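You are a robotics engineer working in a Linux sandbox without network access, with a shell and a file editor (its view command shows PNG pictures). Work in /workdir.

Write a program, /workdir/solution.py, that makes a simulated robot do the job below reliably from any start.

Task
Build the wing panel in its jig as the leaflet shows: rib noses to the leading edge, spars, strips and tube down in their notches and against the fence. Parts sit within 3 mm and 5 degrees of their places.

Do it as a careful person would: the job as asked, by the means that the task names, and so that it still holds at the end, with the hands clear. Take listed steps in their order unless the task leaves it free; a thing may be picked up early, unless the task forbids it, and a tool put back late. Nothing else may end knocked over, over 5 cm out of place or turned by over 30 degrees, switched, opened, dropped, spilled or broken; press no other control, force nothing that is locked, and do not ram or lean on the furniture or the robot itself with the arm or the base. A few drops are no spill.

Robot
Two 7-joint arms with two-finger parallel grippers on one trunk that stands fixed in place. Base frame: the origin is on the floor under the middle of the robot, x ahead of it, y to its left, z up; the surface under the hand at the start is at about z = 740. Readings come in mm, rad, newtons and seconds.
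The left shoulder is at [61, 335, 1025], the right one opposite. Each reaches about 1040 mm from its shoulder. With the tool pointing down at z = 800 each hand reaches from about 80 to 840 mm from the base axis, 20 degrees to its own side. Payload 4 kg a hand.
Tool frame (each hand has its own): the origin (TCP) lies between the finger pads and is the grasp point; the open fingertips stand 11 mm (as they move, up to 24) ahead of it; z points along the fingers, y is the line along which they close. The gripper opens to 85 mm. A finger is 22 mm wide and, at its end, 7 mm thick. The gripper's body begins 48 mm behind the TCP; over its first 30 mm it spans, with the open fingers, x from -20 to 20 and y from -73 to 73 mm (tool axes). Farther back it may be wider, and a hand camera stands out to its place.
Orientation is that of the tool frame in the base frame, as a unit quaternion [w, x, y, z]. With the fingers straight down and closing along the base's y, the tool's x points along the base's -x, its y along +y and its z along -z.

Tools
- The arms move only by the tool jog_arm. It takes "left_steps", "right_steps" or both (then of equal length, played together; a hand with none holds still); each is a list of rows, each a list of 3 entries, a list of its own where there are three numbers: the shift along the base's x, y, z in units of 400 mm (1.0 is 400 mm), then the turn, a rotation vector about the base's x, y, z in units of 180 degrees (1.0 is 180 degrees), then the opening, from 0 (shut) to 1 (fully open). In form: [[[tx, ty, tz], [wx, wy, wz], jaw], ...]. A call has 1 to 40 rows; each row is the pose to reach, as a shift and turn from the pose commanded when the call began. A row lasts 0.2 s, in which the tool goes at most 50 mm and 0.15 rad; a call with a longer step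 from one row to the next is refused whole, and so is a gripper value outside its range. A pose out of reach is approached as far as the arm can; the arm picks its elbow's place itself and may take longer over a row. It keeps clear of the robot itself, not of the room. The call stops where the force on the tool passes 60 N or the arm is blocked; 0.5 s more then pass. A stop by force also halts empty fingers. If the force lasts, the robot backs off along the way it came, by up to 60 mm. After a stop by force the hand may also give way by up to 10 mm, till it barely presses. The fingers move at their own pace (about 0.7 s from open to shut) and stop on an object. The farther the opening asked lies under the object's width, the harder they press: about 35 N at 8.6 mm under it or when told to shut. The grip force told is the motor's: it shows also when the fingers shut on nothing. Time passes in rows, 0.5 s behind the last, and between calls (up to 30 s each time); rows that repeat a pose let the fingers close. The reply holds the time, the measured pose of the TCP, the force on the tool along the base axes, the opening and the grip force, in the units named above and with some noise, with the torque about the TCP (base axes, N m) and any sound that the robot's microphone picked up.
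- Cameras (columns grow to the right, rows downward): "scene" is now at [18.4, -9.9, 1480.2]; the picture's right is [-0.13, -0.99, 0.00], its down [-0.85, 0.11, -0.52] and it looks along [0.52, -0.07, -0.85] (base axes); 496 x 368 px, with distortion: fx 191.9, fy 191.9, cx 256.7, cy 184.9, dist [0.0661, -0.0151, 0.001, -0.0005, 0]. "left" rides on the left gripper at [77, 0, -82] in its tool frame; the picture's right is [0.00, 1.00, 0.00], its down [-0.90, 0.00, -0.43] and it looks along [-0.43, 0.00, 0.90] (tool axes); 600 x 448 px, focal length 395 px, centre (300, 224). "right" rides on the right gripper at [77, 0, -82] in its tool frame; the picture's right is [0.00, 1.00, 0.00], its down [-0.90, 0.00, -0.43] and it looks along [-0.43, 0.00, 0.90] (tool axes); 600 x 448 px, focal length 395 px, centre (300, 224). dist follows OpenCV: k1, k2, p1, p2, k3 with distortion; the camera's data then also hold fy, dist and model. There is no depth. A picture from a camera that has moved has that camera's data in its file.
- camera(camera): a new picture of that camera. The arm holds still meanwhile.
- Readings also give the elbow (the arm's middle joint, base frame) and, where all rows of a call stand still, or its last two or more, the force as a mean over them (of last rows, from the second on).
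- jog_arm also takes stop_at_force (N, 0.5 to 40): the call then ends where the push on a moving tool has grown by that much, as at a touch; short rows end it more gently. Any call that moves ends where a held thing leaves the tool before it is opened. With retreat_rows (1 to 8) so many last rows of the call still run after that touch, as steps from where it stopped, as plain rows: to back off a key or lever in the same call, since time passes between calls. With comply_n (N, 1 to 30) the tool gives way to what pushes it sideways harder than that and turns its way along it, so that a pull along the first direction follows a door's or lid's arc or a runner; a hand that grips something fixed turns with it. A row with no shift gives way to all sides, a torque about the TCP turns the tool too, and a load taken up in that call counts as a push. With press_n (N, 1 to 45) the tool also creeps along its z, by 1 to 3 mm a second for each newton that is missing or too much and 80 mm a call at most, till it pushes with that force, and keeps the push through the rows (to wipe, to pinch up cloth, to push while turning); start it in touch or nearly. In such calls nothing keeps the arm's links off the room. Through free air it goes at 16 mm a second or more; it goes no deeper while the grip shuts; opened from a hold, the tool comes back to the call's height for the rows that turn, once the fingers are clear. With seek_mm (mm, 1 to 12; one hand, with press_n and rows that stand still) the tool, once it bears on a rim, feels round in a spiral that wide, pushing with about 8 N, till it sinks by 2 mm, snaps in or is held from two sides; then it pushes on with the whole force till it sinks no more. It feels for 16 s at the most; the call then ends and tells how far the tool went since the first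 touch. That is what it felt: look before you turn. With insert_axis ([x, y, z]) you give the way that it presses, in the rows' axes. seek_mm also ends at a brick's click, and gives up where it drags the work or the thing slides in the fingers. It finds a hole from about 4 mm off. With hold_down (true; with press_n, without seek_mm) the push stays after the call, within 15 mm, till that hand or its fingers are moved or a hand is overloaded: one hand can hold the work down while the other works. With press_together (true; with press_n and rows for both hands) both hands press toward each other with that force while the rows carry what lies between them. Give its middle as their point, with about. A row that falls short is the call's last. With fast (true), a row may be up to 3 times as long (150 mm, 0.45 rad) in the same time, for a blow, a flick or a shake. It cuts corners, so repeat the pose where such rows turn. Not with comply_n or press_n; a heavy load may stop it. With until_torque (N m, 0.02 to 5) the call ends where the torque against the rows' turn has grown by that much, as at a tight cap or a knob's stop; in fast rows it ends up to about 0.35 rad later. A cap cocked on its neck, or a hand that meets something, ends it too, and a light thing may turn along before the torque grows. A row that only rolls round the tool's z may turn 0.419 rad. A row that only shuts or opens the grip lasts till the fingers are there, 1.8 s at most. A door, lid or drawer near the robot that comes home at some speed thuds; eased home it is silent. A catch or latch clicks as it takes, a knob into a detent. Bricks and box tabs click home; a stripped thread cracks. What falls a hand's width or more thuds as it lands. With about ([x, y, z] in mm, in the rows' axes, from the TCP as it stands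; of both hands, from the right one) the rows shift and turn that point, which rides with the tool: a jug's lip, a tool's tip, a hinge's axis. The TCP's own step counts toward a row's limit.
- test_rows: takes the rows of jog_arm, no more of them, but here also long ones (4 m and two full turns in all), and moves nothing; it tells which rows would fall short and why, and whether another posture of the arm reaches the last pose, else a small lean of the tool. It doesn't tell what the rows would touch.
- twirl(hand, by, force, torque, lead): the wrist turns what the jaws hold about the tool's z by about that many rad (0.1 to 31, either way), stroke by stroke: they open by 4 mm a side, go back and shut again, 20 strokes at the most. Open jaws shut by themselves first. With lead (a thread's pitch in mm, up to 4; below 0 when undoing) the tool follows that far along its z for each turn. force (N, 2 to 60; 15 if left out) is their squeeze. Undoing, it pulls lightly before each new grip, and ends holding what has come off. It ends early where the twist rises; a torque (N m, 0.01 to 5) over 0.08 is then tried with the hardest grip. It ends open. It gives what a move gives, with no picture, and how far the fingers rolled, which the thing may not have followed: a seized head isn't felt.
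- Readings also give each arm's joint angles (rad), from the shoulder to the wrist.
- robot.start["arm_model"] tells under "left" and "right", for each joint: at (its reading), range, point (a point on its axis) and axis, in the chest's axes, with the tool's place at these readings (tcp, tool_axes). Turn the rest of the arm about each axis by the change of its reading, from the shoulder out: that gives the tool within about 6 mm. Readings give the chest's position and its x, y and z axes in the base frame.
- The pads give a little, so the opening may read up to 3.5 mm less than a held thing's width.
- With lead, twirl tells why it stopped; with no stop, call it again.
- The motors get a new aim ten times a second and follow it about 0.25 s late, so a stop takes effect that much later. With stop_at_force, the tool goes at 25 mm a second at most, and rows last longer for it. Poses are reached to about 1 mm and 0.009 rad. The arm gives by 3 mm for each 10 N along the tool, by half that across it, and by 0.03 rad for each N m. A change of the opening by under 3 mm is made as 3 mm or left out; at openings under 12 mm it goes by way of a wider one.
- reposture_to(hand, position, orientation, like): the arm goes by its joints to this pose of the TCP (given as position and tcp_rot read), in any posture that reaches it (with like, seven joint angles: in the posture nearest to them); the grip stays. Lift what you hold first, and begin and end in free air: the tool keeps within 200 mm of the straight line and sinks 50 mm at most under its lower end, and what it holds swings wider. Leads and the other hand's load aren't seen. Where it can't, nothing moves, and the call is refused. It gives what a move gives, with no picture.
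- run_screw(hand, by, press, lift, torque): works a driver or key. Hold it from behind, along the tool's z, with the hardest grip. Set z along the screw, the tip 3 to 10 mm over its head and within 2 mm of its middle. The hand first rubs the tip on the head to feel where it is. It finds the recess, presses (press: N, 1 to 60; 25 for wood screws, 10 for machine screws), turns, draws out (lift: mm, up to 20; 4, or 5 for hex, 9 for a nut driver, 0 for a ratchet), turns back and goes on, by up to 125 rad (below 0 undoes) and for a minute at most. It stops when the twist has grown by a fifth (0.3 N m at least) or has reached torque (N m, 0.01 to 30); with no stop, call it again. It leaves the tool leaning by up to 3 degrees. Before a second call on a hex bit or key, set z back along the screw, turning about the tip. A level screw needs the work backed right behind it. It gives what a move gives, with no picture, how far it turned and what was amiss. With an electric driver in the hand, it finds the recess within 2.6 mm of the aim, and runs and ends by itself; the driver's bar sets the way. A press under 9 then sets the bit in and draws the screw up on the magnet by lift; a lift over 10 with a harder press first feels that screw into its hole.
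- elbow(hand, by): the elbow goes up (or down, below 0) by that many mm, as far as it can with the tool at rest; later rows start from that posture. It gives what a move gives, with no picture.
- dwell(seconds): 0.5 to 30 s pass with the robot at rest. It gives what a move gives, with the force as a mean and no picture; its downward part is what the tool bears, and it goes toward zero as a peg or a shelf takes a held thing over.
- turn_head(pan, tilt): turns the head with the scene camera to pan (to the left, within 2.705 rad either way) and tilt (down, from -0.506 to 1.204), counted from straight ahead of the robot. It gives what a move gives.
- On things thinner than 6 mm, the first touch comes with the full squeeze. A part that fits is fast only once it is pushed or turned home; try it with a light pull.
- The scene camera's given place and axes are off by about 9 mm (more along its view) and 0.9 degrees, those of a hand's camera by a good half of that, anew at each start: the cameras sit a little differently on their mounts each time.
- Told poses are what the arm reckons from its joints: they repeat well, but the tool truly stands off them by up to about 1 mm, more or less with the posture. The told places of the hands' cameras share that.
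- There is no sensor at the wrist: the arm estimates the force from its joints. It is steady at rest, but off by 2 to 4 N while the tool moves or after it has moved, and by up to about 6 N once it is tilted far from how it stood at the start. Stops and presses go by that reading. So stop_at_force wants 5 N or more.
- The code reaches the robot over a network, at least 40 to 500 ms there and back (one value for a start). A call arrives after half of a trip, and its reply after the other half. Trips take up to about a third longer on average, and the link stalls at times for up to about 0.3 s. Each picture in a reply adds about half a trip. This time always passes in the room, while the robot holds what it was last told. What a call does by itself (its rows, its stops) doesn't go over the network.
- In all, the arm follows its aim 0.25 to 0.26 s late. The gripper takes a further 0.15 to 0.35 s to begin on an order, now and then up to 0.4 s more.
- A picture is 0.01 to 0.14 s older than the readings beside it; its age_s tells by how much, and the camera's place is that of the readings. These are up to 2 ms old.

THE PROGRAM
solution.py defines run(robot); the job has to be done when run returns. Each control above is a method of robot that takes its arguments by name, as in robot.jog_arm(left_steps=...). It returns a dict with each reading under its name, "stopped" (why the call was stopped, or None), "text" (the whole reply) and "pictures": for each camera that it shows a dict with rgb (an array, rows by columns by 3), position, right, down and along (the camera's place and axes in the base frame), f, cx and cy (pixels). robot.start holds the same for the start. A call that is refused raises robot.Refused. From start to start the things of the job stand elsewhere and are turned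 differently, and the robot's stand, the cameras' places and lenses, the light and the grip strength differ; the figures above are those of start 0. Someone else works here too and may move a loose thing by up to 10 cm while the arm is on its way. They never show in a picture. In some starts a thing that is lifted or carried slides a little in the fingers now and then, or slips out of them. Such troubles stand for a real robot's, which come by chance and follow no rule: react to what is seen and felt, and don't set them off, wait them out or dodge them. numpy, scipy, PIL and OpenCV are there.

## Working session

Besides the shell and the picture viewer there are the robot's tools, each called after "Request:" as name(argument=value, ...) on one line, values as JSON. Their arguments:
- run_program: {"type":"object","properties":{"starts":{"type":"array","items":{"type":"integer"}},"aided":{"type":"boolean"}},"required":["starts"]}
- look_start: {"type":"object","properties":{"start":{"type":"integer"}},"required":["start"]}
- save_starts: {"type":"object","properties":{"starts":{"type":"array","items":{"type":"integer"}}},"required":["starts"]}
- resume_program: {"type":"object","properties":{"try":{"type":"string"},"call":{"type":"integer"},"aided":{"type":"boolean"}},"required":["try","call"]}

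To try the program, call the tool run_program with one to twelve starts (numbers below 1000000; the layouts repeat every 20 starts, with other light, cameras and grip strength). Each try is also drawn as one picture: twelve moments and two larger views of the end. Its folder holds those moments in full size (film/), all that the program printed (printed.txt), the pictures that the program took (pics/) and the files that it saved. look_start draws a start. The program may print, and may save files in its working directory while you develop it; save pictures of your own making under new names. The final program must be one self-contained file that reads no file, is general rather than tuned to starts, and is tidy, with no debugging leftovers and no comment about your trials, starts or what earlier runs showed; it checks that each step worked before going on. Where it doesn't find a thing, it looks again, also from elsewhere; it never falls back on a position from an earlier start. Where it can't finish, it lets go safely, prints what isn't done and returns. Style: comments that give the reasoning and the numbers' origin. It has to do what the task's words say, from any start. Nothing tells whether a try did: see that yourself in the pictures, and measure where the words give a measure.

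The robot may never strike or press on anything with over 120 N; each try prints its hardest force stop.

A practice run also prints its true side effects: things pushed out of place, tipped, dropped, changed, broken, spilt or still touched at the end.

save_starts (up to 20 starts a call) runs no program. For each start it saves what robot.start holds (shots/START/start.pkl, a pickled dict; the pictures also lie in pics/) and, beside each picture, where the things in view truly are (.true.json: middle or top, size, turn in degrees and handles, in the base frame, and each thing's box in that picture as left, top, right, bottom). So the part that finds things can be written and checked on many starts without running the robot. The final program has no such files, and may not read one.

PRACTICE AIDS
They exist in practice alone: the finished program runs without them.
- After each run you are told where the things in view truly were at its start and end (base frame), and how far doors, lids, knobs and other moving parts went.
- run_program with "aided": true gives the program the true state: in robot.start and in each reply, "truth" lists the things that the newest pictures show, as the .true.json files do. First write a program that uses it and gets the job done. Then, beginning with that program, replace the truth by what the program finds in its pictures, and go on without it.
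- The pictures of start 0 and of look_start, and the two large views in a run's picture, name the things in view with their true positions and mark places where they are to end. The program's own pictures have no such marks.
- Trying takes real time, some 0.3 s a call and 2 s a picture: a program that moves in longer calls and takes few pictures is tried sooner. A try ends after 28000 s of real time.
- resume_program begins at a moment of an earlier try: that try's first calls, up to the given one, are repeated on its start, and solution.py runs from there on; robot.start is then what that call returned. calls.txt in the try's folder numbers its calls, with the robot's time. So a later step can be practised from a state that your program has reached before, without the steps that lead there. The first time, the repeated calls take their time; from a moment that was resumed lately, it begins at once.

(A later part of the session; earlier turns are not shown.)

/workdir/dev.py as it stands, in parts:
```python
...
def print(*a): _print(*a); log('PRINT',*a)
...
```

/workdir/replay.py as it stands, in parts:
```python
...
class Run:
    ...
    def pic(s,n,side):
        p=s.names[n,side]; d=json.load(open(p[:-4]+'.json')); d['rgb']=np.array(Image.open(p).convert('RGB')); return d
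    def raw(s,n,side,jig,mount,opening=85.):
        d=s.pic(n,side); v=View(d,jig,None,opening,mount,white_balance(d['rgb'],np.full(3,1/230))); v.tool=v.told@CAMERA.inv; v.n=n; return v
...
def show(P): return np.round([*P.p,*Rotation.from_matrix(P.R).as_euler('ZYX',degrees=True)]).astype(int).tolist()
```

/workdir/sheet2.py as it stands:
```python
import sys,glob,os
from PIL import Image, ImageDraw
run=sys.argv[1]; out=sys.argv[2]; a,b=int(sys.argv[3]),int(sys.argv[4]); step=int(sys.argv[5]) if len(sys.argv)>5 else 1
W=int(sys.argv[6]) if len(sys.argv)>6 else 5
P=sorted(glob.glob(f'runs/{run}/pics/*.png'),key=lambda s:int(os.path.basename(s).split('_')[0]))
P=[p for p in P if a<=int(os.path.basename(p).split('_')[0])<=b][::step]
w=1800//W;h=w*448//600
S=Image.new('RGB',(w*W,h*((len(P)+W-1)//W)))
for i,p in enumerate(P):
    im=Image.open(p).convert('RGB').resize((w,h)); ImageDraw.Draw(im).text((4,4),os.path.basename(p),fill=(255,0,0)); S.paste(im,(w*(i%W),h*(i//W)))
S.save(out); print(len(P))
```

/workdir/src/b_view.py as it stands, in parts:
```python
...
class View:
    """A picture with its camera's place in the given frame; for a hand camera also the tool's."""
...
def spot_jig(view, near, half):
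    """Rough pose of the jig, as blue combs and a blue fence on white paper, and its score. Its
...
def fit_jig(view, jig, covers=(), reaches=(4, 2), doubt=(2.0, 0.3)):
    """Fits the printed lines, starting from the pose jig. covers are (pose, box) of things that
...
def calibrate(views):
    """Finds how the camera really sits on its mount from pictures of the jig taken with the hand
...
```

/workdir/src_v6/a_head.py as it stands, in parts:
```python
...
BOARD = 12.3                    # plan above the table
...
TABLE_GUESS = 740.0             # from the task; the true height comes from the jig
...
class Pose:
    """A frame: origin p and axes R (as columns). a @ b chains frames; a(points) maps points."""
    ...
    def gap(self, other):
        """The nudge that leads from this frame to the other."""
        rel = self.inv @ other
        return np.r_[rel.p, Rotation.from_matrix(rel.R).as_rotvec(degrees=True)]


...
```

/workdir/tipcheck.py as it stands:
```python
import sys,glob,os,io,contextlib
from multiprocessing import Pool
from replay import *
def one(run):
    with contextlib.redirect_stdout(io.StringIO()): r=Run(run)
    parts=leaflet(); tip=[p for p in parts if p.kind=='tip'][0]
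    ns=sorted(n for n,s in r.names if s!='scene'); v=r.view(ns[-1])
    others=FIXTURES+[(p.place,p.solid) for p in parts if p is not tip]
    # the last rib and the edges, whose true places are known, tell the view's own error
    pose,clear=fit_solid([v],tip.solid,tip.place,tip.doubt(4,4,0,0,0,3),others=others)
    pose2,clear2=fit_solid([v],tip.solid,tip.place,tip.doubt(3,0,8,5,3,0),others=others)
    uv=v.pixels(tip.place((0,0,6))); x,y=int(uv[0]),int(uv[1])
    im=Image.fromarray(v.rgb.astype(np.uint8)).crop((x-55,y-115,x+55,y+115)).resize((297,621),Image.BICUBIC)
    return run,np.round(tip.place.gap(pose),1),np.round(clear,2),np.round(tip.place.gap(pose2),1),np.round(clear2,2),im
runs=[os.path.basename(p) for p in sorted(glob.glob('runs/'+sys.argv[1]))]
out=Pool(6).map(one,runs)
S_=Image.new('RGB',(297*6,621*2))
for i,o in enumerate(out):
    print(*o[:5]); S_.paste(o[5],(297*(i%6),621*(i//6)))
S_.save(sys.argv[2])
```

View /workdir/tips033.png

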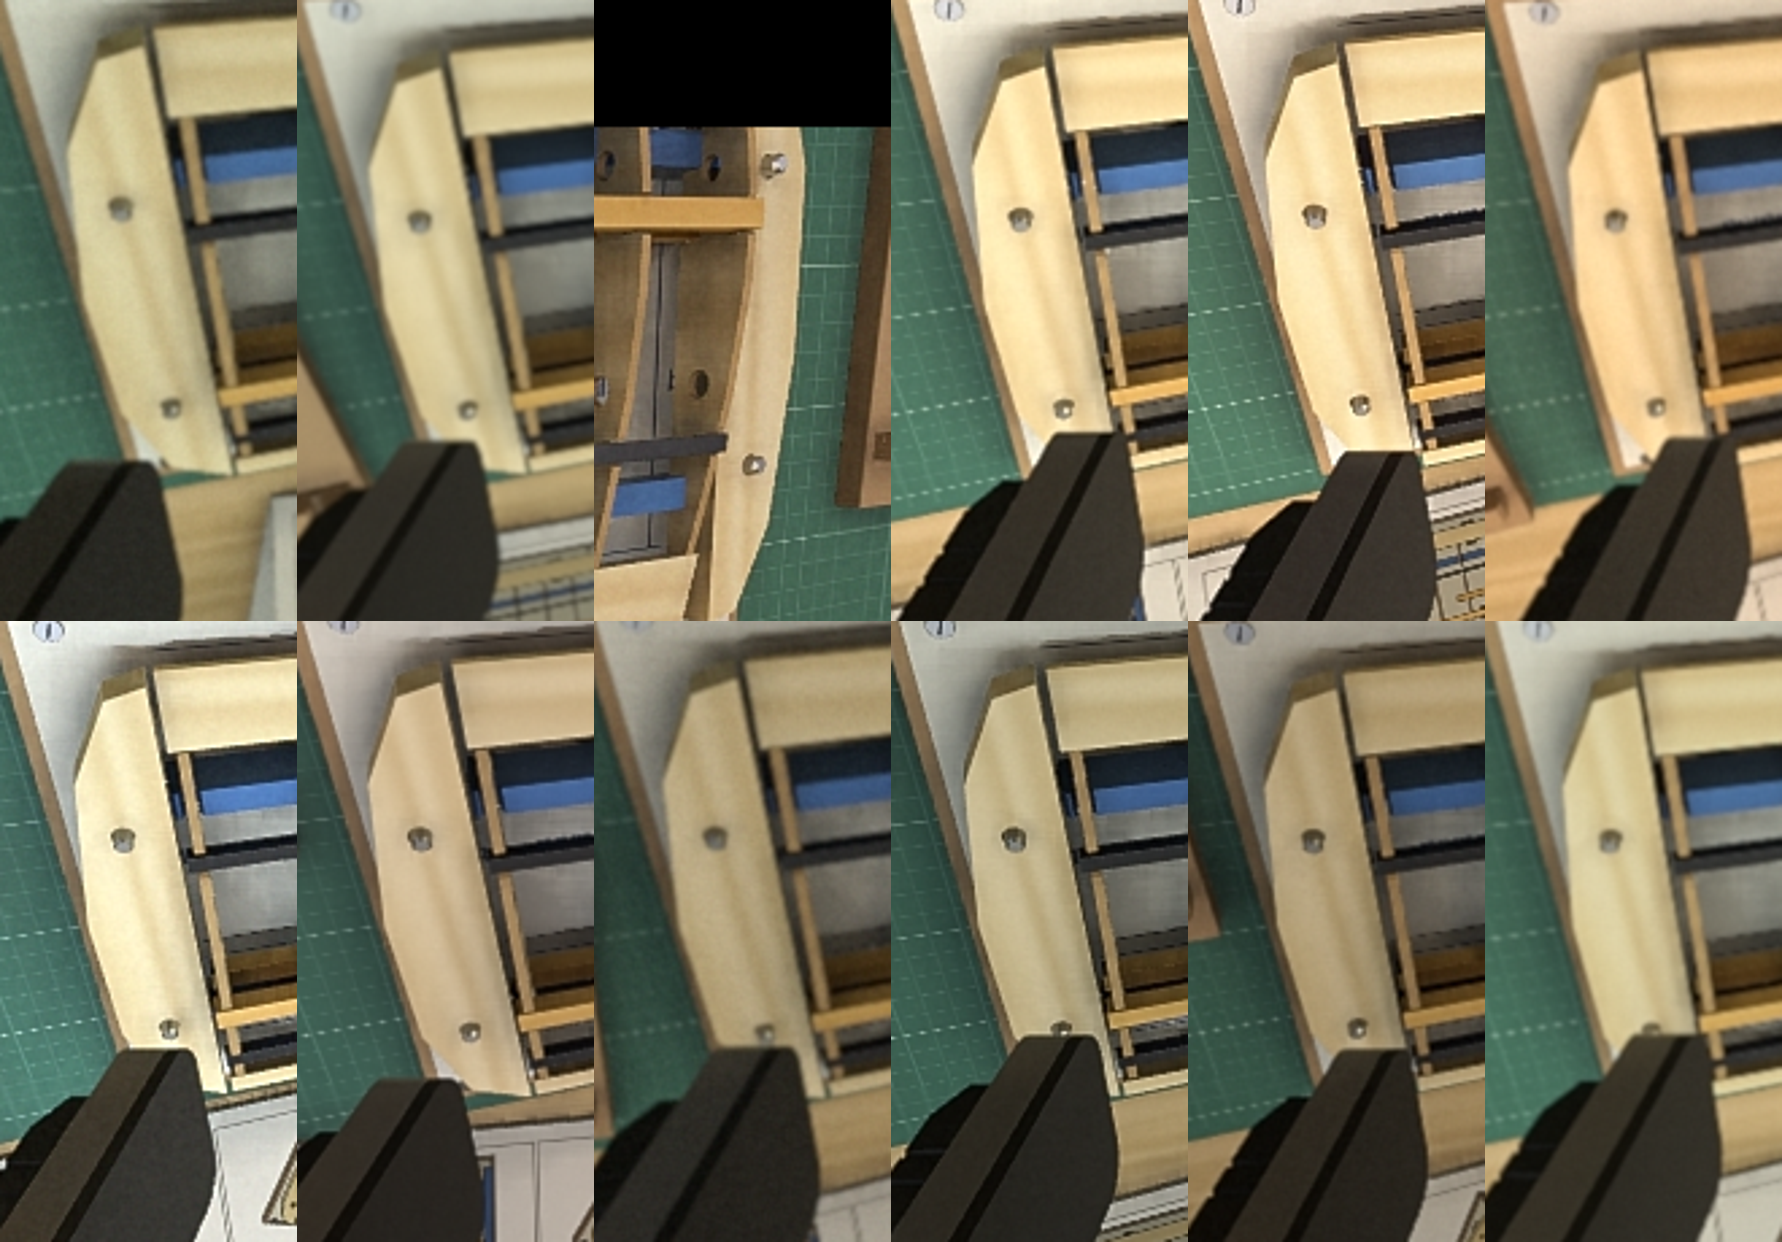

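Request:
run_program(starts=[224,225,226,227,228,229,230,231,232,233,234,235])

```text
start 224: the program ran to its end; ended at 1962 s after 911 calls; force stops 0; side effects: none; picture: runs/034_start224/film.png
truly, at the start (base frame, mm): plywood rib middle [444.0, -399.0, 769.0], turned -76.0 degrees; plywood rib middle [411.0, -265.0, 769.0], turned -76.0 degrees; plywood rib middle [428.0, -332.0, 769.0], turned -76.0 degrees; balsa rib middle [406.0, -243.0, 769.0], turned -76.0 degrees; balsa rib middle [417.0, -287.0, 769.0], turned -76.0 degrees; balsa rib middle [422.0, -310.0, 769.0], turned -76.0 degrees; balsa rib middle [433.0, -354.0, 769.0], turned -76.0 degrees; balsa rib middle [438.0, -377.0, 769.0], turned -76.0 degrees; balsa rib middle [449.0, -421.0, 769.0], turned -76.0 degrees; trailing edge middle [402.0, 418.0, 756.0], turned 1.0 degrees; leading edge middle [403.0, 376.0, 759.0], turned 1.0 degrees; carbon strip middle [404.0, 344.0, 755.0], turned 1.0 degrees; spruce spar middle [404.0, 315.0, 756.0], turned 1.0 degrees; carbon strip middle [405.0, 286.0, 755.0], turned 1.0 degrees; spruce spar middle [405.0, 257.0, 756.0], turned 1.0 degrees; brass joiner tube middle [288.0, 131.0, 744.0], turned 15.0 degrees
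truly, at the end (base frame, mm): plywood rib middle [427.0, -314.0, 765.0], turned -79.0 degrees; plywood rib middle [455.0, 205.0, 775.0], turned -90.0 degrees; plywood rib middle [455.0, 165.0, 775.0], turned -90.0 degrees; balsa rib middle [404.0, -247.0, 769.0], turned -75.0 degrees; balsa rib middle [417.0, -289.0, 769.0], turned -75.0 degrees; balsa rib middle [421.0, -306.0, 768.0], turned -73.0 degrees; balsa rib middle [439.0, -360.0, 773.0], turned -71.0 degrees; balsa rib middle [441.0, -377.0, 769.0], turned -75.0 degrees; balsa rib middle [454.0, -423.0, 769.0], turned -75.0 degrees; trailing edge middle [402.0, 418.0, 756.0], turned 1.0 degrees; leading edge middle [403.0, 376.0, 759.0], turned 1.0 degrees; carbon strip middle [404.0, 344.0, 755.0], turned 1.0 degrees; spruce spar middle [404.0, 315.0, 756.0], turned 1.0 degrees; carbon strip middle [405.0, 286.0, 755.0], turned 1.0 degrees; spruce spar middle [483.0, 46.0, 766.0], turned -90.0 degrees; brass joiner tube middle [288.0, 131.0, 744.0], turned 15.0 degrees
rib 2: it slipped out of the fingers
rib 2: the fingers shut to 0.0 mm, not 3.0
rib 2: it slipped out of the fingers
rib 3: it lay too near another rib
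rib 3: the fingers meet something on the way to it
rib 3: it slipped out of the fingers
rib 3: it is not to be found
rib 3: it is not to be found
rib 3: it is not to be found
rib 3: it is not to be found
rib 3: it is not to be found
Stopped: the rib 3 could not be put in. Not done: rib 3, rib 4, rib 5, rib 6, rib 7, rib 8, rib 9, leading edge, trailing edge, joiner tube, wing tip, top spar, front strip, rear strip.

start 225: the program ran to its end; ended at 1278 s after 660 calls; force stops 0; side effects: none; picture: runs/034_start225/film.png
truly, at the start (base frame, mm): plywood rib middle [406.0, -322.0, 769.0], turned -91.0 degrees; plywood rib middle [407.0, -184.0, 769.0], turned -91.0 degrees; plywood rib middle [406.0, -253.0, 769.0], turned -91.0 degrees; balsa rib middle [408.0, -161.0, 769.0], turned -91.0 degrees; balsa rib middle [407.0, -207.0, 769.0], turned -91.0 degrees; balsa rib middle [407.0, -230.0, 769.0], turned -91.0 degrees; balsa rib middle [406.0, -276.0, 769.0], turned -91.0 degrees; balsa rib middle [406.0, -299.0, 769.0], turned -91.0 degrees; balsa rib middle [405.0, -345.0, 769.0], turned -91.0 degrees; trailing edge middle [480.0, 492.0, 756.0], turned 14.0 degrees; leading edge middle [491.0, 452.0, 759.0], turned 14.0 degrees; carbon strip middle [499.0, 421.0, 755.0], turned 14.0 degrees; spruce spar middle [506.0, 393.0, 756.0], turned 14.0 degrees; carbon strip middle [513.0, 364.0, 755.0], turned 14.0 degrees; spruce spar middle [520.0, 336.0, 756.0], turned 14.0 degrees; brass joiner tube middle [319.0, 174.0, 744.0], turned -27.0 degrees
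truly, at the end (base frame, mm): plywood rib middle [507.0, 175.0, 775.0], turned -90.0 degrees; plywood rib middle [506.0, 256.0, 775.0], turned -90.0 degrees; plywood rib middle [507.0, 215.0, 775.0], turned -90.0 degrees; balsa rib middle [506.0, 135.0, 775.0], turned -90.0 degrees; balsa rib middle [506.0, 55.0, 775.0], turned -90.0 degrees; balsa rib middle [506.0, 96.0, 775.0], turned -90.0 degrees; balsa rib middle [506.0, -65.0, 775.0], turned -90.0 degrees; balsa rib middle [506.0, 15.0, 775.0], turned -90.0 degrees; balsa rib middle [506.0, -25.0, 775.0], turned -90.0 degrees; trailing edge middle [418.0, 96.0, 766.0], turned -90.0 degrees; leading edge middle [588.0, 96.0, 769.0], turned -90.0 degrees; carbon strip middle [468.0, 96.0, 778.0], turned -90.0 degrees; spruce spar middle [533.0, 96.0, 785.0], turned -90.0 degrees; carbon strip middle [562.0, 96.0, 782.0], turned -90.0 degrees; spruce spar middle [533.0, 96.0, 766.0], turned -90.0 degrees; brass joiner tube middle [505.0, 211.0, 779.0], turned -90.0 degrees

start 226: the program ran to its end; ended at 1385 s after 671 calls; force stops 0; side effects: none; picture: runs/034_start226/film.png
truly, at the start (base frame, mm): plywood rib middle [663.0, -550.0, 769.0], turned -117.0 degrees; plywood rib middle [726.0, -428.0, 769.0], turned -117.0 degrees; plywood rib middle [694.0, -489.0, 769.0], turned -117.0 degrees; balsa rib middle [737.0, -407.0, 769.0], turned -117.0 degrees; balsa rib middle [715.0, -448.0, 769.0], turned -117.0 degrees; balsa rib middle [705.0, -468.0, 769.0], turned -117.0 degrees; balsa rib middle [684.0, -509.0, 769.0], turned -117.0 degrees; balsa rib middle [673.0, -530.0, 769.0], turned -117.0 degrees; balsa rib middle [652.0, -571.0, 769.0], turned -117.0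 degrees; trailing edge middle [627.0, 304.0, 756.0], turned -1.0 degrees; leading edge middle [626.0, 262.0, 759.0], turned -1.0 degrees; carbon strip middle [626.0, 230.0, 755.0], turned -1.0 degrees; spruce spar middle [625.0, 201.0, 756.0], turned -1.0 degrees; carbon strip middle [625.0, 172.0, 755.0], turned -1.0 degrees; spruce spar middle [625.0, 143.0, 756.0], turned -1.0 degrees; brass joiner tube middle [485.0, -60.0, 744.0], turned 118.0 degrees
truly, at the end (base frame, mm): plywood rib middle [656.0, -25.0, 775.0], turned -90.0 degrees; plywood rib middle [656.0, 15.0, 775.0], turned -90.0 degrees; plywood rib middle [656.0, 55.0, 775.0], turned -90.0 degrees; balsa rib middle [656.0, -65.0, 775.0], turned -90.0 degrees; balsa rib middle [656.0, -225.0, 775.0], turned -90.0 degrees; balsa rib middle [656.0, -105.0, 775.0], turned -90.0 degrees; balsa rib middle [656.0, -145.0, 775.0], turned -90.0 degrees; balsa rib middle [656.0, -185.0, 775.0], turned -90.0 degrees; balsa rib middle [656.0, -265.0, 775.0], turned -90.0 degrees; trailing edge middle [568.0, -104.0, 766.0], turned -90.0 degrees; leading edge middle [738.0, -104.0, 769.0], turned -90.0 degrees; carbon strip middle [618.0, -104.0, 778.0], turned -90.0 degrees; spruce spar middle [683.0, -105.0, 785.0], turned -90.0 degrees; carbon strip middle [711.0, -104.0, 782.0], turned -90.0 degrees; spruce spar middle [683.0, -104.0, 766.0], turned -90.0 degrees; brass joiner tube middle [655.0, 11.0, 779.0], turned 90.0 degrees

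start 227: the program ran to its end; ended at 187 s after 67 calls; force stops 0; side effects: none; picture: runs/034_start227/film.png
truly, at the start (base frame, mm): plywood rib middle [596.0, -392.0, 769.0], turned -96.0 degrees; plywood rib middle [611.0, -255.0, 769.0], turned -96.0 degrees; plywood rib middle [604.0, -324.0, 769.0], turned -96.0 degrees; balsa rib middle [614.0, -232.0, 769.0], turned -96.0 degrees; balsa rib middle [609.0, -278.0, 769.0], turned -96.0 degrees; balsa rib middle [606.0, -301.0, 769.0], turned -96.0 degrees; balsa rib middle [601.0, -347.0, 769.0], turned -96.0 degrees; balsa rib middle [599.0, -369.0, 769.0], turned -96.0 degrees; balsa rib middle [593.0, -415.0, 769.0], turned -96.0 degrees; trailing edge middle [627.0, 438.0, 756.0], turned -2.0 degrees; leading edge middle [625.0, 396.0, 759.0], turned -2.0 degrees; carbon strip middle [624.0, 364.0, 755.0], turned -2.0 degrees; spruce spar middle [622.0, 335.0, 756.0], turned -2.0 degrees; carbon strip middle [621.0, 306.0, 755.0], turned -2.0 degrees; spruce spar middle [620.0, 277.0, 756.0], turned -2.0 degrees; brass joiner tube middle [459.0, 190.0, 744.0], turned -78.0 degrees
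truly, at the end (base frame, mm): plywood rib middle [596.0, -392.0, 769.0], turned -96.0 degrees; plywood rib middle [611.0, -255.0, 769.0], turned -96.0 degrees; plywood rib middle [604.0, -324.0, 769.0], turned -96.0 degrees; balsa rib middle [614.0, -232.0, 769.0], turned -96.0 degrees; balsa rib middle [609.0, -278.0, 769.0], turned -96.0 degrees; balsa rib middle [606.0, -301.0, 769.0], turned -96.0 degrees; balsa rib middle [601.0, -347.0, 769.0], turned -96.0 degrees; balsa rib middle [599.0, -369.0, 769.0], turned -96.0 degrees; balsa rib middle [593.0, -415.0, 769.0], turned -96.0 degrees; trailing edge middle [627.0, 438.0, 756.0], turned -2.0 degrees; leading edge middle [625.0, 396.0, 759.0], turned -2.0 degrees; carbon strip middle [624.0, 364.0, 755.0], turned -2.0 degrees; spruce spar middle [622.0, 335.0, 756.0], turned -2.0 degrees; carbon strip middle [621.0, 306.0, 755.0], turned -2.0 degrees; spruce spar middle [620.0, 277.0, 756.0], turned -2.0 degrees; brass joiner tube middle [459.0, 190.0, 744.0], turned -78.0 degrees
Stopped: the right camera's pictures of the jig do not agree. Not done: lower spar, rib 1, rib 2, rib 3, rib 4, rib 5, rib 6, rib 7, rib 8, rib 9, leading edge, trailing edge, joiner tube, wing tip, top spar, front strip, rear strip.

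start 228: the program ran to its end; ended at 1674 s after 774 calls; force stops 0; side effects: none; picture: runs/034_start228/film.png
truly, at the start (base frame, mm): plywood rib middle [502.0, -459.0, 769.0], turned -79.0 degrees; plywood rib middle [476.0, -323.0, 769.0], turned -79.0 degrees; plywood rib middle [489.0, -391.0, 769.0], turned -79.0 degrees; balsa rib middle [472.0, -301.0, 769.0], turned -79.0 degrees; balsa rib middle [481.0, -346.0, 769.0], turned -79.0 degrees; balsa rib middle [485.0, -369.0, 769.0], turned -79.0 degrees; balsa rib middle [494.0, -414.0, 769.0], turned -79.0 degrees; balsa rib middle [498.0, -436.0, 769.0], turned -79.0 degrees; balsa rib middle [507.0, -482.0, 769.0], turned -79.0 degrees; trailing edge middle [460.0, 410.0, 756.0], turned -3.0 degrees; leading edge middle [458.0, 368.0, 759.0], turned -3.0 degrees; carbon strip middle [456.0, 336.0, 755.0], turned -3.0 degrees; spruce spar middle [454.0, 307.0, 756.0], turned -3.0 degrees; carbon strip middle [452.0, 278.0, 755.0], turned -3.0 degrees; spruce spar middle [451.0, 250.0, 756.0], turned -3.0 degrees; brass joiner tube middle [308.0, 148.0, 744.0], turned 22.0 degrees
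truly, at the end (base frame, mm): plywood rib middle [506.0, 115.0, 775.0], turned -90.0 degrees; plywood rib middle [506.0, 155.0, 775.0], turned -90.0 degrees; plywood rib middle [506.0, 75.0, 775.0], turned -90.0 degrees; balsa rib middle [506.0, 35.0, 775.0], turned -90.0 degrees; balsa rib middle [506.0, -5.0, 775.0], turned -90.0 degrees; balsa rib middle [506.0, -165.0, 775.0], turned -90.0 degrees; balsa rib middle [506.0, -45.0, 775.0], turned -90.0 degrees; balsa rib middle [506.0, -85.0, 775.0], turned -90.0 degrees; balsa rib middle [506.0, -125.0, 775.0], turned -90.0 degrees; trailing edge middle [418.0, -4.0, 766.0], turned -90.0 degrees; leading edge middle [588.0, -4.0, 769.0], turned -90.0 degrees; carbon strip middle [468.0, -4.0, 778.0], turned -90.0 degrees; spruce spar middle [533.0, -4.0, 785.0], turned -90.0 degrees; carbon strip middle [561.0, -4.0, 782.0], turned -90.0 degrees; spruce spar middle [533.0, -4.0, 766.0], turned -90.0 degrees; brass joiner tube middle [505.0, 111.0, 779.0], turned -90.0 degrees
rib 2: it slipped out of the fingers
wing tip: it no longer lies where it was
wing tip: it slipped out of the fingers

start 229: the program ran to its end; ended at 1352 s after 666 calls; force stops 0; side effects: none; picture: runs/034_start229/film.png
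truly, at the start (base frame, mm): plywood rib middle [496.0, -539.0, 769.0], turned -103.0 degrees; plywood rib middle [526.0, -404.0, 769.0], turned -103.0 degrees; plywood rib middle [511.0, -471.0, 769.0], turned -103.0 degrees; balsa rib middle [532.0, -382.0, 769.0], turned -103.0 degrees; balsa rib middle [521.0, -427.0, 769.0], turned -103.0 degrees; balsa rib middle [516.0, -449.0, 769.0], turned -103.0 degrees; balsa rib middle [506.0, -494.0, 769.0], turned -103.0 degrees; balsa rib middle [501.0, -516.0, 769.0], turned -103.0 degrees; balsa rib middle [491.0, -561.0, 769.0], turned -103.0 degrees; trailing edge middle [601.0, 298.0, 756.0], turned -9.0 degrees; leading edge middle [594.0, 257.0, 759.0], turned -9.0 degrees; carbon strip middle [589.0, 225.0, 755.0], turned -9.0 degrees; spruce spar middle [584.0, 197.0, 756.0], turned -9.0 degrees; carbon strip middle [580.0, 168.0, 755.0], turned -9.0 degrees; spruce spar middle [575.0, 139.0, 756.0], turned -9.0 degrees; brass joiner tube middle [415.0, -22.0, 744.0], turned 146.0 degrees
truly, at the end (base frame, mm): plywood rib middle [606.0, -25.0, 775.0], turned -90.0 degrees; plywood rib middle [606.0, 55.0, 775.0], turned -90.0 degrees; plywood rib middle [606.0, 15.0, 775.0], turned -90.0 degrees; balsa rib middle [606.0, -65.0, 775.0], turned -90.0 degrees; balsa rib middle [606.0, -105.0, 775.0], turned -90.0 degrees; balsa rib middle [606.0, -145.0, 775.0], turned -90.0 degrees; balsa rib middle [606.0, -185.0, 775.0], turned -90.0 degrees; balsa rib middle [606.0, -225.0, 775.0], turned -90.0 degrees; balsa rib middle [606.0, -265.0, 775.0], turned -90.0 degrees; trailing edge middle [518.0, -104.0, 766.0], turned -90.0 degrees; leading edge middle [688.0, -104.0, 769.0], turned -90.0 degrees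; carbon strip middle [568.0, -104.0, 778.0], turned -90.0 degrees; spruce spar middle [633.0, -104.0, 785.0], turned -90.0 degrees; carbon strip middle [661.0, -104.0, 782.0], turned -90.0 degrees; spruce spar middle [633.0, -105.0, 766.0], turned -90.0 degrees; brass joiner tube middle [605.0, 11.0, 779.0], turned 90.0 degrees

start 230: the program ran to its end; ended at 1740 s after 775 calls; force stops 0; side effects: none; picture: runs/034_start230/film.png
truly, at the start (base frame, mm): plywood rib middle [577.0, -476.0, 769.0], turned -90.0 degrees; plywood rib middle [576.0, -338.0, 769.0], turned -90.0 degrees; plywood rib middle [577.0, -407.0, 769.0], turned -90.0 degrees; balsa rib middle [576.0, -315.0, 769.0], turned -90.0 degrees; balsa rib middle [576.0, -361.0, 769.0], turned -90.0 degrees; balsa rib middle [576.0, -384.0, 769.0], turned -90.0 degrees; balsa rib middle [577.0, -430.0, 769.0], turned -90.0 degrees; balsa rib middle [577.0, -453.0, 769.0], turned -90.0 degrees; balsa rib middle [577.0, -499.0, 769.0], turned -90.0 degrees; trailing edge middle [592.0, 352.0, 756.0], turned -3.0 degrees; leading edge middle [590.0, 310.0, 759.0], turned -3.0 degrees; carbon strip middle [589.0, 278.0, 755.0], turned -3.0 degrees; spruce spar middle [588.0, 249.0, 756.0], turned -3.0 degrees; carbon strip middle [586.0, 220.0, 755.0], turned -3.0 degrees; spruce spar middle [585.0, 191.0, 756.0], turned -3.0 degrees; brass joiner tube middle [480.0, 31.0, 744.0], turned 46.0 degrees
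truly, at the end (base frame, mm): plywood rib middle [656.0, 66.0, 775.0], turned -90.0 degrees; plywood rib middle [656.0, 106.0, 775.0], turned -90.0 degrees; plywood rib middle [656.0, 25.0, 775.0], turned -90.0 degrees; balsa rib middle [656.0, -15.0, 775.0], turned -90.0 degrees; balsa rib middle [656.0, -55.0, 775.0], turned -90.0 degrees; balsa rib middle [656.0, -94.0, 775.0], turned -90.0 degrees; balsa rib middle [657.0, -134.0, 775.0], turned -90.0 degrees; balsa rib middle [657.0, -215.0, 775.0], turned -90.0 degrees; balsa rib middle [657.0, -175.0, 775.0], turned -90.0 degrees; trailing edge middle [568.0, -54.0, 766.0], turned -90.0 degrees; leading edge middle [738.0, -54.0, 769.0], turned -90.0 degrees; carbon strip middle [619.0, -54.0, 778.0], turned -90.0 degrees; spruce spar middle [683.0, -54.0, 785.0], turned -90.0 degrees; carbon strip middle [712.0, -54.0, 782.0], turned -90.0 degrees; spruce spar middle [683.0, -54.0, 766.0], turned -90.0 degrees; brass joiner tube middle [655.0, 61.0, 779.0], turned -90.0 degrees
lower spar: it slipped out of the fingers

start 231: the program ran to its end; ended at 1372 s after 662 calls; force stops 0; side effects: none; picture: runs/034_start231/film.png
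truly, at the start (base frame, mm): plywood rib middle [636.0, -436.0, 769.0], turned -66.0 degrees; plywood rib middle [580.0, -310.0, 769.0], turned -66.0 degrees; plywood rib middle [608.0, -373.0, 769.0], turned -66.0 degrees; balsa rib middle [571.0, -289.0, 769.0], turned -66.0 degrees; balsa rib middle [590.0, -331.0, 769.0], turned -66.0 degrees; balsa rib middle [599.0, -352.0, 769.0], turned -66.0 degrees; balsa rib middle [618.0, -394.0, 769.0], turned -66.0 degrees; balsa rib middle [627.0, -415.0, 769.0], turned -66.0 degrees; balsa rib middle [646.0, -457.0, 769.0], turned -66.0 degrees; trailing edge middle [575.0, 405.0, 756.0], turned 0.0 degrees; leading edge middle [575.0, 363.0, 759.0], turned 0.0 degrees; carbon strip middle [575.0, 331.0, 755.0], turned 0.0 degrees; spruce spar middle [574.0, 302.0, 756.0], turned 0.0 degrees; carbon strip middle [574.0, 273.0, 755.0], turned 0.0 degrees; spruce spar middle [574.0, 244.0, 756.0], turned 0.0 degrees; brass joiner tube middle [447.0, -86.0, 744.0], turned 117.0 degrees
truly, at the end (base frame, mm): plywood rib middle [606.0, 75.0, 775.0], turned -90.0 degrees; plywood rib middle [606.0, 155.0, 775.0], turned -90.0 degrees; plywood rib middle [606.0, 115.0, 775.0], turned -90.0 degrees; balsa rib middle [606.0, 35.0, 775.0], turned -90.0 degrees; balsa rib middle [606.0, -165.0, 775.0], turned -90.0 degrees; balsa rib middle [606.0, -5.0, 775.0], turned -90.0 degrees; balsa rib middle [606.0, -44.0, 775.0], turned -90.0 degrees; balsa rib middle [606.0, -85.0, 775.0], turned -90.0 degrees; balsa rib middle [606.0, -125.0, 775.0], turned -90.0 degrees; trailing edge middle [518.0, -4.0, 766.0], turned -90.0 degrees; leading edge middle [688.0, -4.0, 769.0], turned -90.0 degrees; carbon strip middle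 [568.0, -4.0, 778.0], turned -90.0 degrees; spruce spar middle [633.0, -4.0, 785.0], turned -90.0 degrees; carbon strip middle [661.0, -4.0, 782.0], turned -90.0 degrees; spruce spar middle [633.0, -4.0, 766.0], turned -90.0 degrees; brass joiner tube middle [605.0, 111.0, 779.0], turned 90.0 degrees

start 232: the program ran to its end; ended at 1448 s after 637 calls; force stops 0; side effects: none; picture: runs/034_start232/film.png
truly, at the start (base frame, mm): plywood rib middle [490.0, -419.0, 769.0], turned -105.0 degrees; plywood rib middle [526.0, -285.0, 769.0], turned -105.0 degrees; plywood rib middle [508.0, -352.0, 769.0], turned -105.0 degrees; balsa rib middle [532.0, -263.0, 769.0], turned -105.0 degrees; balsa rib middle [520.0, -308.0, 769.0], turned -105.0 degrees; balsa rib middle [514.0, -330.0, 769.0], turned -105.0 degrees; balsa rib middle [502.0, -374.0, 769.0], turned -105.0 degrees; balsa rib middle [496.0, -396.0, 769.0], turned -105.0 degrees; balsa rib middle [484.0, -441.0, 769.0], turned -105.0 degrees; trailing edge middle [440.0, 459.0, 756.0], turned 5.0 degrees; leading edge middle [443.0, 417.0, 759.0], turned 5.0 degrees; carbon strip middle [445.0, 385.0, 755.0], turned 5.0 degrees; spruce spar middle [448.0, 356.0, 756.0], turned 5.0 degrees; carbon strip middle [450.0, 328.0, 755.0], turned 5.0 degrees; spruce spar middle [452.0, 299.0, 756.0], turned 5.0 degrees; brass joiner tube middle [309.0, 139.0, 744.0], turned 35.0 degrees
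truly, at the end (base frame, mm): plywood rib middle [506.0, 165.0, 775.0], turned -90.0 degrees; plywood rib middle [506.0, 205.0, 775.0], turned -90.0 degrees; plywood rib middle [506.0, 125.0, 775.0], turned -90.0 degrees; balsa rib middle [506.0, 85.0, 775.0], turned -90.0 degrees; balsa rib middle [506.0, 45.0, 775.0], turned -90.0 degrees; balsa rib middle [506.0, 5.0, 775.0], turned -90.0 degrees; balsa rib middle [506.0, -35.0, 775.0], turned -90.0 degrees; balsa rib middle [506.0, -75.0, 775.0], turned -90.0 degrees; balsa rib middle [506.0, -115.0, 775.0], turned -90.0 degrees; trailing edge middle [418.0, 46.0, 766.0], turned -90.0 degrees; leading edge middle [588.0, 46.0, 769.0], turned -90.0 degrees; carbon strip middle [468.0, 46.0, 778.0], turned -90.0 degrees; spruce spar middle [533.0, 46.0, 785.0], turned -90.0 degrees; carbon strip middle [561.0, 46.0, 782.0], turned -90.0 degrees; spruce spar middle [533.0, 46.0, 766.0], turned -90.0 degrees; brass joiner tube middle [505.0, 161.0, 779.0], turned -90.0 degrees

start 233: the program ran to its end; ended at 1634 s after 731 calls; force stops 0; side effects: none; picture: runs/034_start233/film.png
truly, at the start (base frame, mm): plywood rib middle [673.0, -363.0, 769.0], turned -86.0 degrees; plywood rib middle [663.0, -226.0, 769.0], turned -86.0 degrees; plywood rib middle [668.0, -295.0, 769.0], turned -86.0 degrees; balsa rib middle [661.0, -203.0, 769.0], turned -86.0 degrees; balsa rib middle [664.0, -249.0, 769.0], turned -86.0 degrees; balsa rib middle [666.0, -272.0, 769.0], turned -86.0 degrees; balsa rib middle [669.0, -317.0, 769.0], turned -86.0 degrees; balsa rib middle [671.0, -340.0, 769.0], turned -86.0 degrees; balsa rib middle [674.0, -386.0, 769.0], turned -86.0 degrees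; trailing edge middle [570.0, 437.0, 756.0], turned 5.0 degrees; leading edge middle [573.0, 395.0, 759.0], turned 5.0 degrees; carbon strip middle [576.0, 363.0, 755.0], turned 5.0 degrees; spruce spar middle [578.0, 334.0, 756.0], turned 5.0 degrees; carbon strip middle [581.0, 305.0, 755.0], turned 5.0 degrees; spruce spar middle [583.0, 277.0, 756.0], turned 5.0 degrees; brass joiner tube middle [417.0, 107.0, 744.0], turned -25.0 degrees
truly, at the end (base frame, mm): plywood rib middle [606.0, 125.0, 775.0], turned -90.0 degrees; plywood rib middle [606.0, 205.0, 775.0], turned -90.0 degrees; plywood rib middle [606.0, 165.0, 775.0], turned -90.0 degrees; balsa rib middle [606.0, 85.0, 775.0], turned -90.0 degrees; balsa rib middle [607.0, -75.0, 775.0], turned -90.0 degrees; balsa rib middle [607.0, 6.0, 775.0], turned -90.0 degrees; balsa rib middle [607.0, -115.0, 775.0], turned -90.0 degrees; balsa rib middle [607.0, 45.0, 775.0], turned -90.0 degrees; trailing edge middle [518.0, 46.0, 766.0], turned -90.0 degrees; leading edge middle [689.0, 46.0, 769.0], turned -90.0 degrees; carbon strip middle [568.0, 46.0, 778.0], turned -90.0 degrees; spruce spar middle [633.0, 46.0, 785.0], turned -90.0 degrees; carbon strip middle [662.0, 46.0, 782.0], turned -90.0 degrees; spruce spar middle [633.0, 46.0, 766.0], turned -90.0 degrees; brass joiner tube middle [605.0, 161.0, 779.0], turned -90.0 degrees; wing tip middle [599.0, -137.0, 768.0], turned -90.0 degrees
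rib 9: it slipped out of the fingers

start 234: the program ran to its end; ended at 3471 s after 1441 calls; force stops 0; side effects: wp tube on the floor; picture: runs/034_start234/film.png
truly, at the start (base frame, mm): plywood rib middle [508.0, -550.0, 769.0], turned -91.0 degrees; plywood rib middle [511.0, -412.0, 769.0], turned -91.0 degrees; plywood rib middle [509.0, -481.0, 769.0], turned -91.0 degrees; balsa rib middle [511.0, -389.0, 769.0], turned -91.0 degrees; balsa rib middle [510.0, -435.0, 769.0], turned -91.0 degrees; balsa rib middle [510.0, -458.0, 769.0], turned -91.0 degrees; balsa rib middle [509.0, -504.0, 769.0], turned -91.0 degrees; balsa rib middle [508.0, -527.0, 769.0], turned -91.0 degrees; balsa rib middle [507.0, -573.0, 769.0], turned -91.0 degrees; trailing edge middle [454.0, 312.0, 756.0], turned 6.0 degrees; leading edge middle [458.0, 271.0, 759.0], turned 6.0 degrees; carbon strip middle [462.0, 239.0, 755.0], turned 6.0 degrees; spruce spar middle [465.0, 210.0, 756.0], turned 6.0 degrees; carbon strip middle [468.0, 181.0, 755.0], turned 6.0 degrees; spruce spar middle [471.0, 152.0, 756.0], turned 6.0 degrees; brass joiner tube middle [278.0, -14.0, 744.0], turned -98.0 degrees
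truly, at the end (base frame, mm): plywood rib middle [507.0, 15.0, 775.0], turned -90.0 degrees; plywood rib middle [507.0, 55.0, 775.0], turned -90.0 degrees; plywood rib middle [507.0, -25.0, 775.0], turned -90.0 degrees; balsa rib middle [507.0, -65.0, 775.0], turned -90.0 degrees; balsa rib middle [506.0, -105.0, 775.0], turned -90.0 degrees; balsa rib middle [506.0, -145.0, 775.0], turned -90.0 degrees; balsa rib middle [506.0, -185.0, 775.0], turned -90.0 degrees; balsa rib middle [506.0, -225.0, 775.0], turned -90.0 degrees; balsa rib middle [506.0, -265.0, 775.0], turned -90.0 degrees; trailing edge middle [418.0, -104.0, 766.0], turned -90.0 degrees; leading edge middle [588.0, -104.0, 769.0], turned -90.0 degrees; carbon strip middle [462.0, 239.0, 755.0], turned 6.0 degrees; spruce spar middle [465.0, 210.0, 756.0], turned 6.0 degrees; carbon strip middle [468.0, 181.0, 755.0], turned 6.0 degrees; spruce spar middle [533.0, -104.0, 766.0], turned -90.0 degrees; wing tip middle [321.0, -289.0, 746.0], turned -162.0 degrees
rib 8: it slipped out of the fingers
joiner tube: it slipped out of the fingers
joiner tube: the fingers cannot get at it
joiner tube: the fingers cannot get at it
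joiner tube: the fingers cannot get at it
joiner tube: the fingers cannot get at it
joiner tube: the fingers cannot get at it
joiner tube: the fingers cannot get at it
joiner tube: the fingers cannot get at it
Stopped: the joiner tube could not be put in. Not done: joiner tube, wing tip, top spar, front strip, rear strip.

start 235: the program ran to its end; ended at 1373 s after 658 calls; force stops 0; side effects: none; picture: runs/034_start235/film.png
truly, at the start (base frame, mm): plywood rib middle [665.0, -453.0, 769.0], turned -98.0 degrees; plywood rib middle [683.0, -316.0, 769.0], turned -98.0 degrees; plywood rib middle [674.0, -385.0, 769.0], turned -98.0 degrees; balsa rib middle [686.0, -294.0, 769.0], turned -98.0 degrees; balsa rib middle [680.0, -339.0, 769.0], turned -98.0 degrees; balsa rib middle [677.0, -362.0, 769.0], turned -98.0 degrees; balsa rib middle [671.0, -408.0, 769.0], turned -98.0 degrees; balsa rib middle [668.0, -430.0, 769.0], turned -98.0 degrees; balsa rib middle [662.0, -476.0, 769.0], turned -98.0 degrees; trailing edge middle [693.0, 402.0, 756.0], turned 12.0 degrees; leading edge middle [702.0, 361.0, 759.0], turned 12.0 degrees; carbon strip middle [709.0, 330.0, 755.0], turned 12.0 degrees; spruce spar middle [714.0, 301.0, 756.0], turned 12.0 degrees; carbon strip middle [720.0, 273.0, 755.0], turned 12.0 degrees; spruce spar middle [726.0, 244.0, 756.0], turned 12.0 degrees; brass joiner tube middle [476.0, 113.0, 744.0], turned 131.0 degrees
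truly, at the end (base frame, mm): plywood rib middle [656.0, 115.0, 775.0], turned -90.0 degrees; plywood rib middle [655.0, 155.0, 775.0], turned -90.0 degrees; plywood rib middle [656.0, 75.0, 775.0], turned -90.0 degrees; balsa rib middle [656.0, 35.0, 775.0], turned -90.0 degrees; balsa rib middle [656.0, -5.0, 775.0], turned -90.0 degrees; balsa rib middle [656.0, -45.0, 775.0], turned -90.0 degrees; balsa rib middle [656.0, -85.0, 775.0], turned -90.0 degrees; balsa rib middle [656.0, -124.0, 775.0], turned -90.0 degrees; balsa rib middle [656.0, -165.0, 775.0], turned -90.0 degrees; trailing edge middle [568.0, -4.0, 766.0], turned -90.0 degrees; leading edge middle [738.0, -4.0, 769.0], turned -90.0 degrees; carbon strip middle [617.0, -4.0, 778.0], turned -90.0 degrees; spruce spar middle [683.0, -4.0, 785.0], turned -90.0 degrees; carbon strip middle [711.0, -4.0, 782.0], turned -90.0 degrees; spruce spar middle [683.0, -4.0, 766.0], turned -90.0 degrees; brass joiner tube middle [655.0, 111.0, 779.0], turned 90.0 degrees
```

```bash
cd /workdir
cat > t90.py <<'E'
import glob,os,json,numpy as np
from PIL import Image
from replay import *
class R2(Run):
    def __init__(s,run):
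        s.dir=f'/workdir/runs/{run}/pics'; s.names={}
        for p in glob.glob(s.dir+'/*.png'):
            n,side=os.path.basename(p)[:-4].split('_'); s.names[int(n),side]=p
if __name__=='__main__':
    r=R2('034_start227')
    sc=sorted(n for n,side in r.names if side=='scene')[1]
    jig,score=spot_jig(View(r.pic(sc,'scene')),(550,0,TABLE_GUESS+BOARD),(350,550)); print(show(jig),score)
    for side in('left','right'):
        ns=sorted(n for n,sd in r.names if sd==side and n>0); print(side,ns)
        if side=='left': ns=ns[:4]
        views=[r.raw(n,side,jig,np.zeros(6)) for n in ns]
        for v in views:
            st,sco=spot_jig(v,(0,0,0),(200,280))
            f,share=fit_jig(v,st,reaches=(12,8,4,2),doubt=(8,1))
            print(v.n,np.round([*st.p,st.yaw],1),round(sco,2),'->',np.round(Pose().gap(f),1),round(share,2))
        for k in (4,8,12):
            if k<=len(ns):
                try:
                    m,j,e=calibrate(views[:k]); print(k,m,j.p,j.yaw,e)
                except Trouble as t: print(k,t)
E
python t90.py; python sheet2.py 034_start227 s.png 29 80 1 6
```

```text
[662, 52, 752, 0, 0, 0] 1.0614945888519287
left [9, 13, 17, 21, 26, 30, 34]
9 [-4.  0.  0.  0.] 0.92 -> [-5.1 -1.9 -3.7  0.9 -0.3  0.2] 1.0
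13 [-8. -4.  0.  0.] 0.87 -> [-9.6 -9.1 -2.2  0.3  0.7 -0.5] 0.99
17 [-8.  0.  0.  0.] 0.74 -> [-7.4 -2.8 -3.1  0.8 -0.4 -0.3] 1.0
21 [ 0. -4.  0.  0.] 0.61 -> [ 0.4 -6.7 -2.1 -0.4 -0.9  0.3] 1.0
4 [ 0.65 -1.92 -2.87 -0.34  0.9   0.17] [-4.79 -6.76 -0.21] 0.05347752124012203 0.4105162572934882
right [40, 43, 48, 52, 57, 61, 65, 69, 74, 77, 81, 86]
40 [-8. -8.  0.  0.] 0.76 -> [ -8.6  -9.9 -11.8  -0.3   0.8  -0.4] 1.0
43 [-8. 60.  0.  0.] 0.83 -> [-7.2 80.5 -5.   0.6  0.6 -0.1] 0.72
48 [-12.  -8.   0.   0.] 0.73 -> [-14.5  -7.7  -8.3  -0.3   0.9  -0.1] 1.0
52 [-8. -8.  0.  0.] 0.54 -> [ -5.9  -9.2 -11.1  -0.5   0.1  -0.3] 1.0
57 [-12.  -8.   0.   0.] 0.99 -> [ -9.2 -10.2 -11.8  -0.3   0.9  -0.4] 1.0
61 [-8. 56.  0.  0.] 0.72 -> [-7.3 49.9 -5.9  0.6  0.6 -0.1] 0.45
65 [-12. -12.   0.   0.] 0.77 -> [-14.2  -7.1  -8.3  -0.3   0.9  -0. ] 1.0
69 [  -4. -100.    0.    0.] 0.57 -> [ -6.4 -89.5 -10.3  -0.3   0.   -0.3] 0.98
74 [-12.  -8.   0.   0.] 0.86 -> [ -9.3 -10.3 -11.5  -0.3   0.9  -0.4] 1.0
77 [-8. -4.  0.  0.] 0.54 -> [-8.2 -0.  -7.3  0.5  0.8 -0. ] 1.0
81 [-12.  -8.   0.   0.] 0.68 -> [-14.   -6.6  -8.3  -0.3   0.9   0. ] 1.0
86 [ -8. -16.   0.   0.] 0.59 -> [ -6.3  -9.7 -10.5  -0.5   0.1  -0.4] 1.0
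4 [  0.47   0.8  -10.36   0.74  -0.14  -0.58] [-6.32 -8.8  -0.22] 0.19753734643224571 1.6479872702588603
8 [  0.45   0.78 -10.54   0.74  -0.14  -0.59] [-6.18 -8.81 -0.09] 0.19962360802103388 1.740111629219543
12 [  0.49   0.76 -10.63   0.74  -0.15  -0.57] [-6.02 -8.9  -0.06] 0.17740261499876175 1.7699635278540364
12
```

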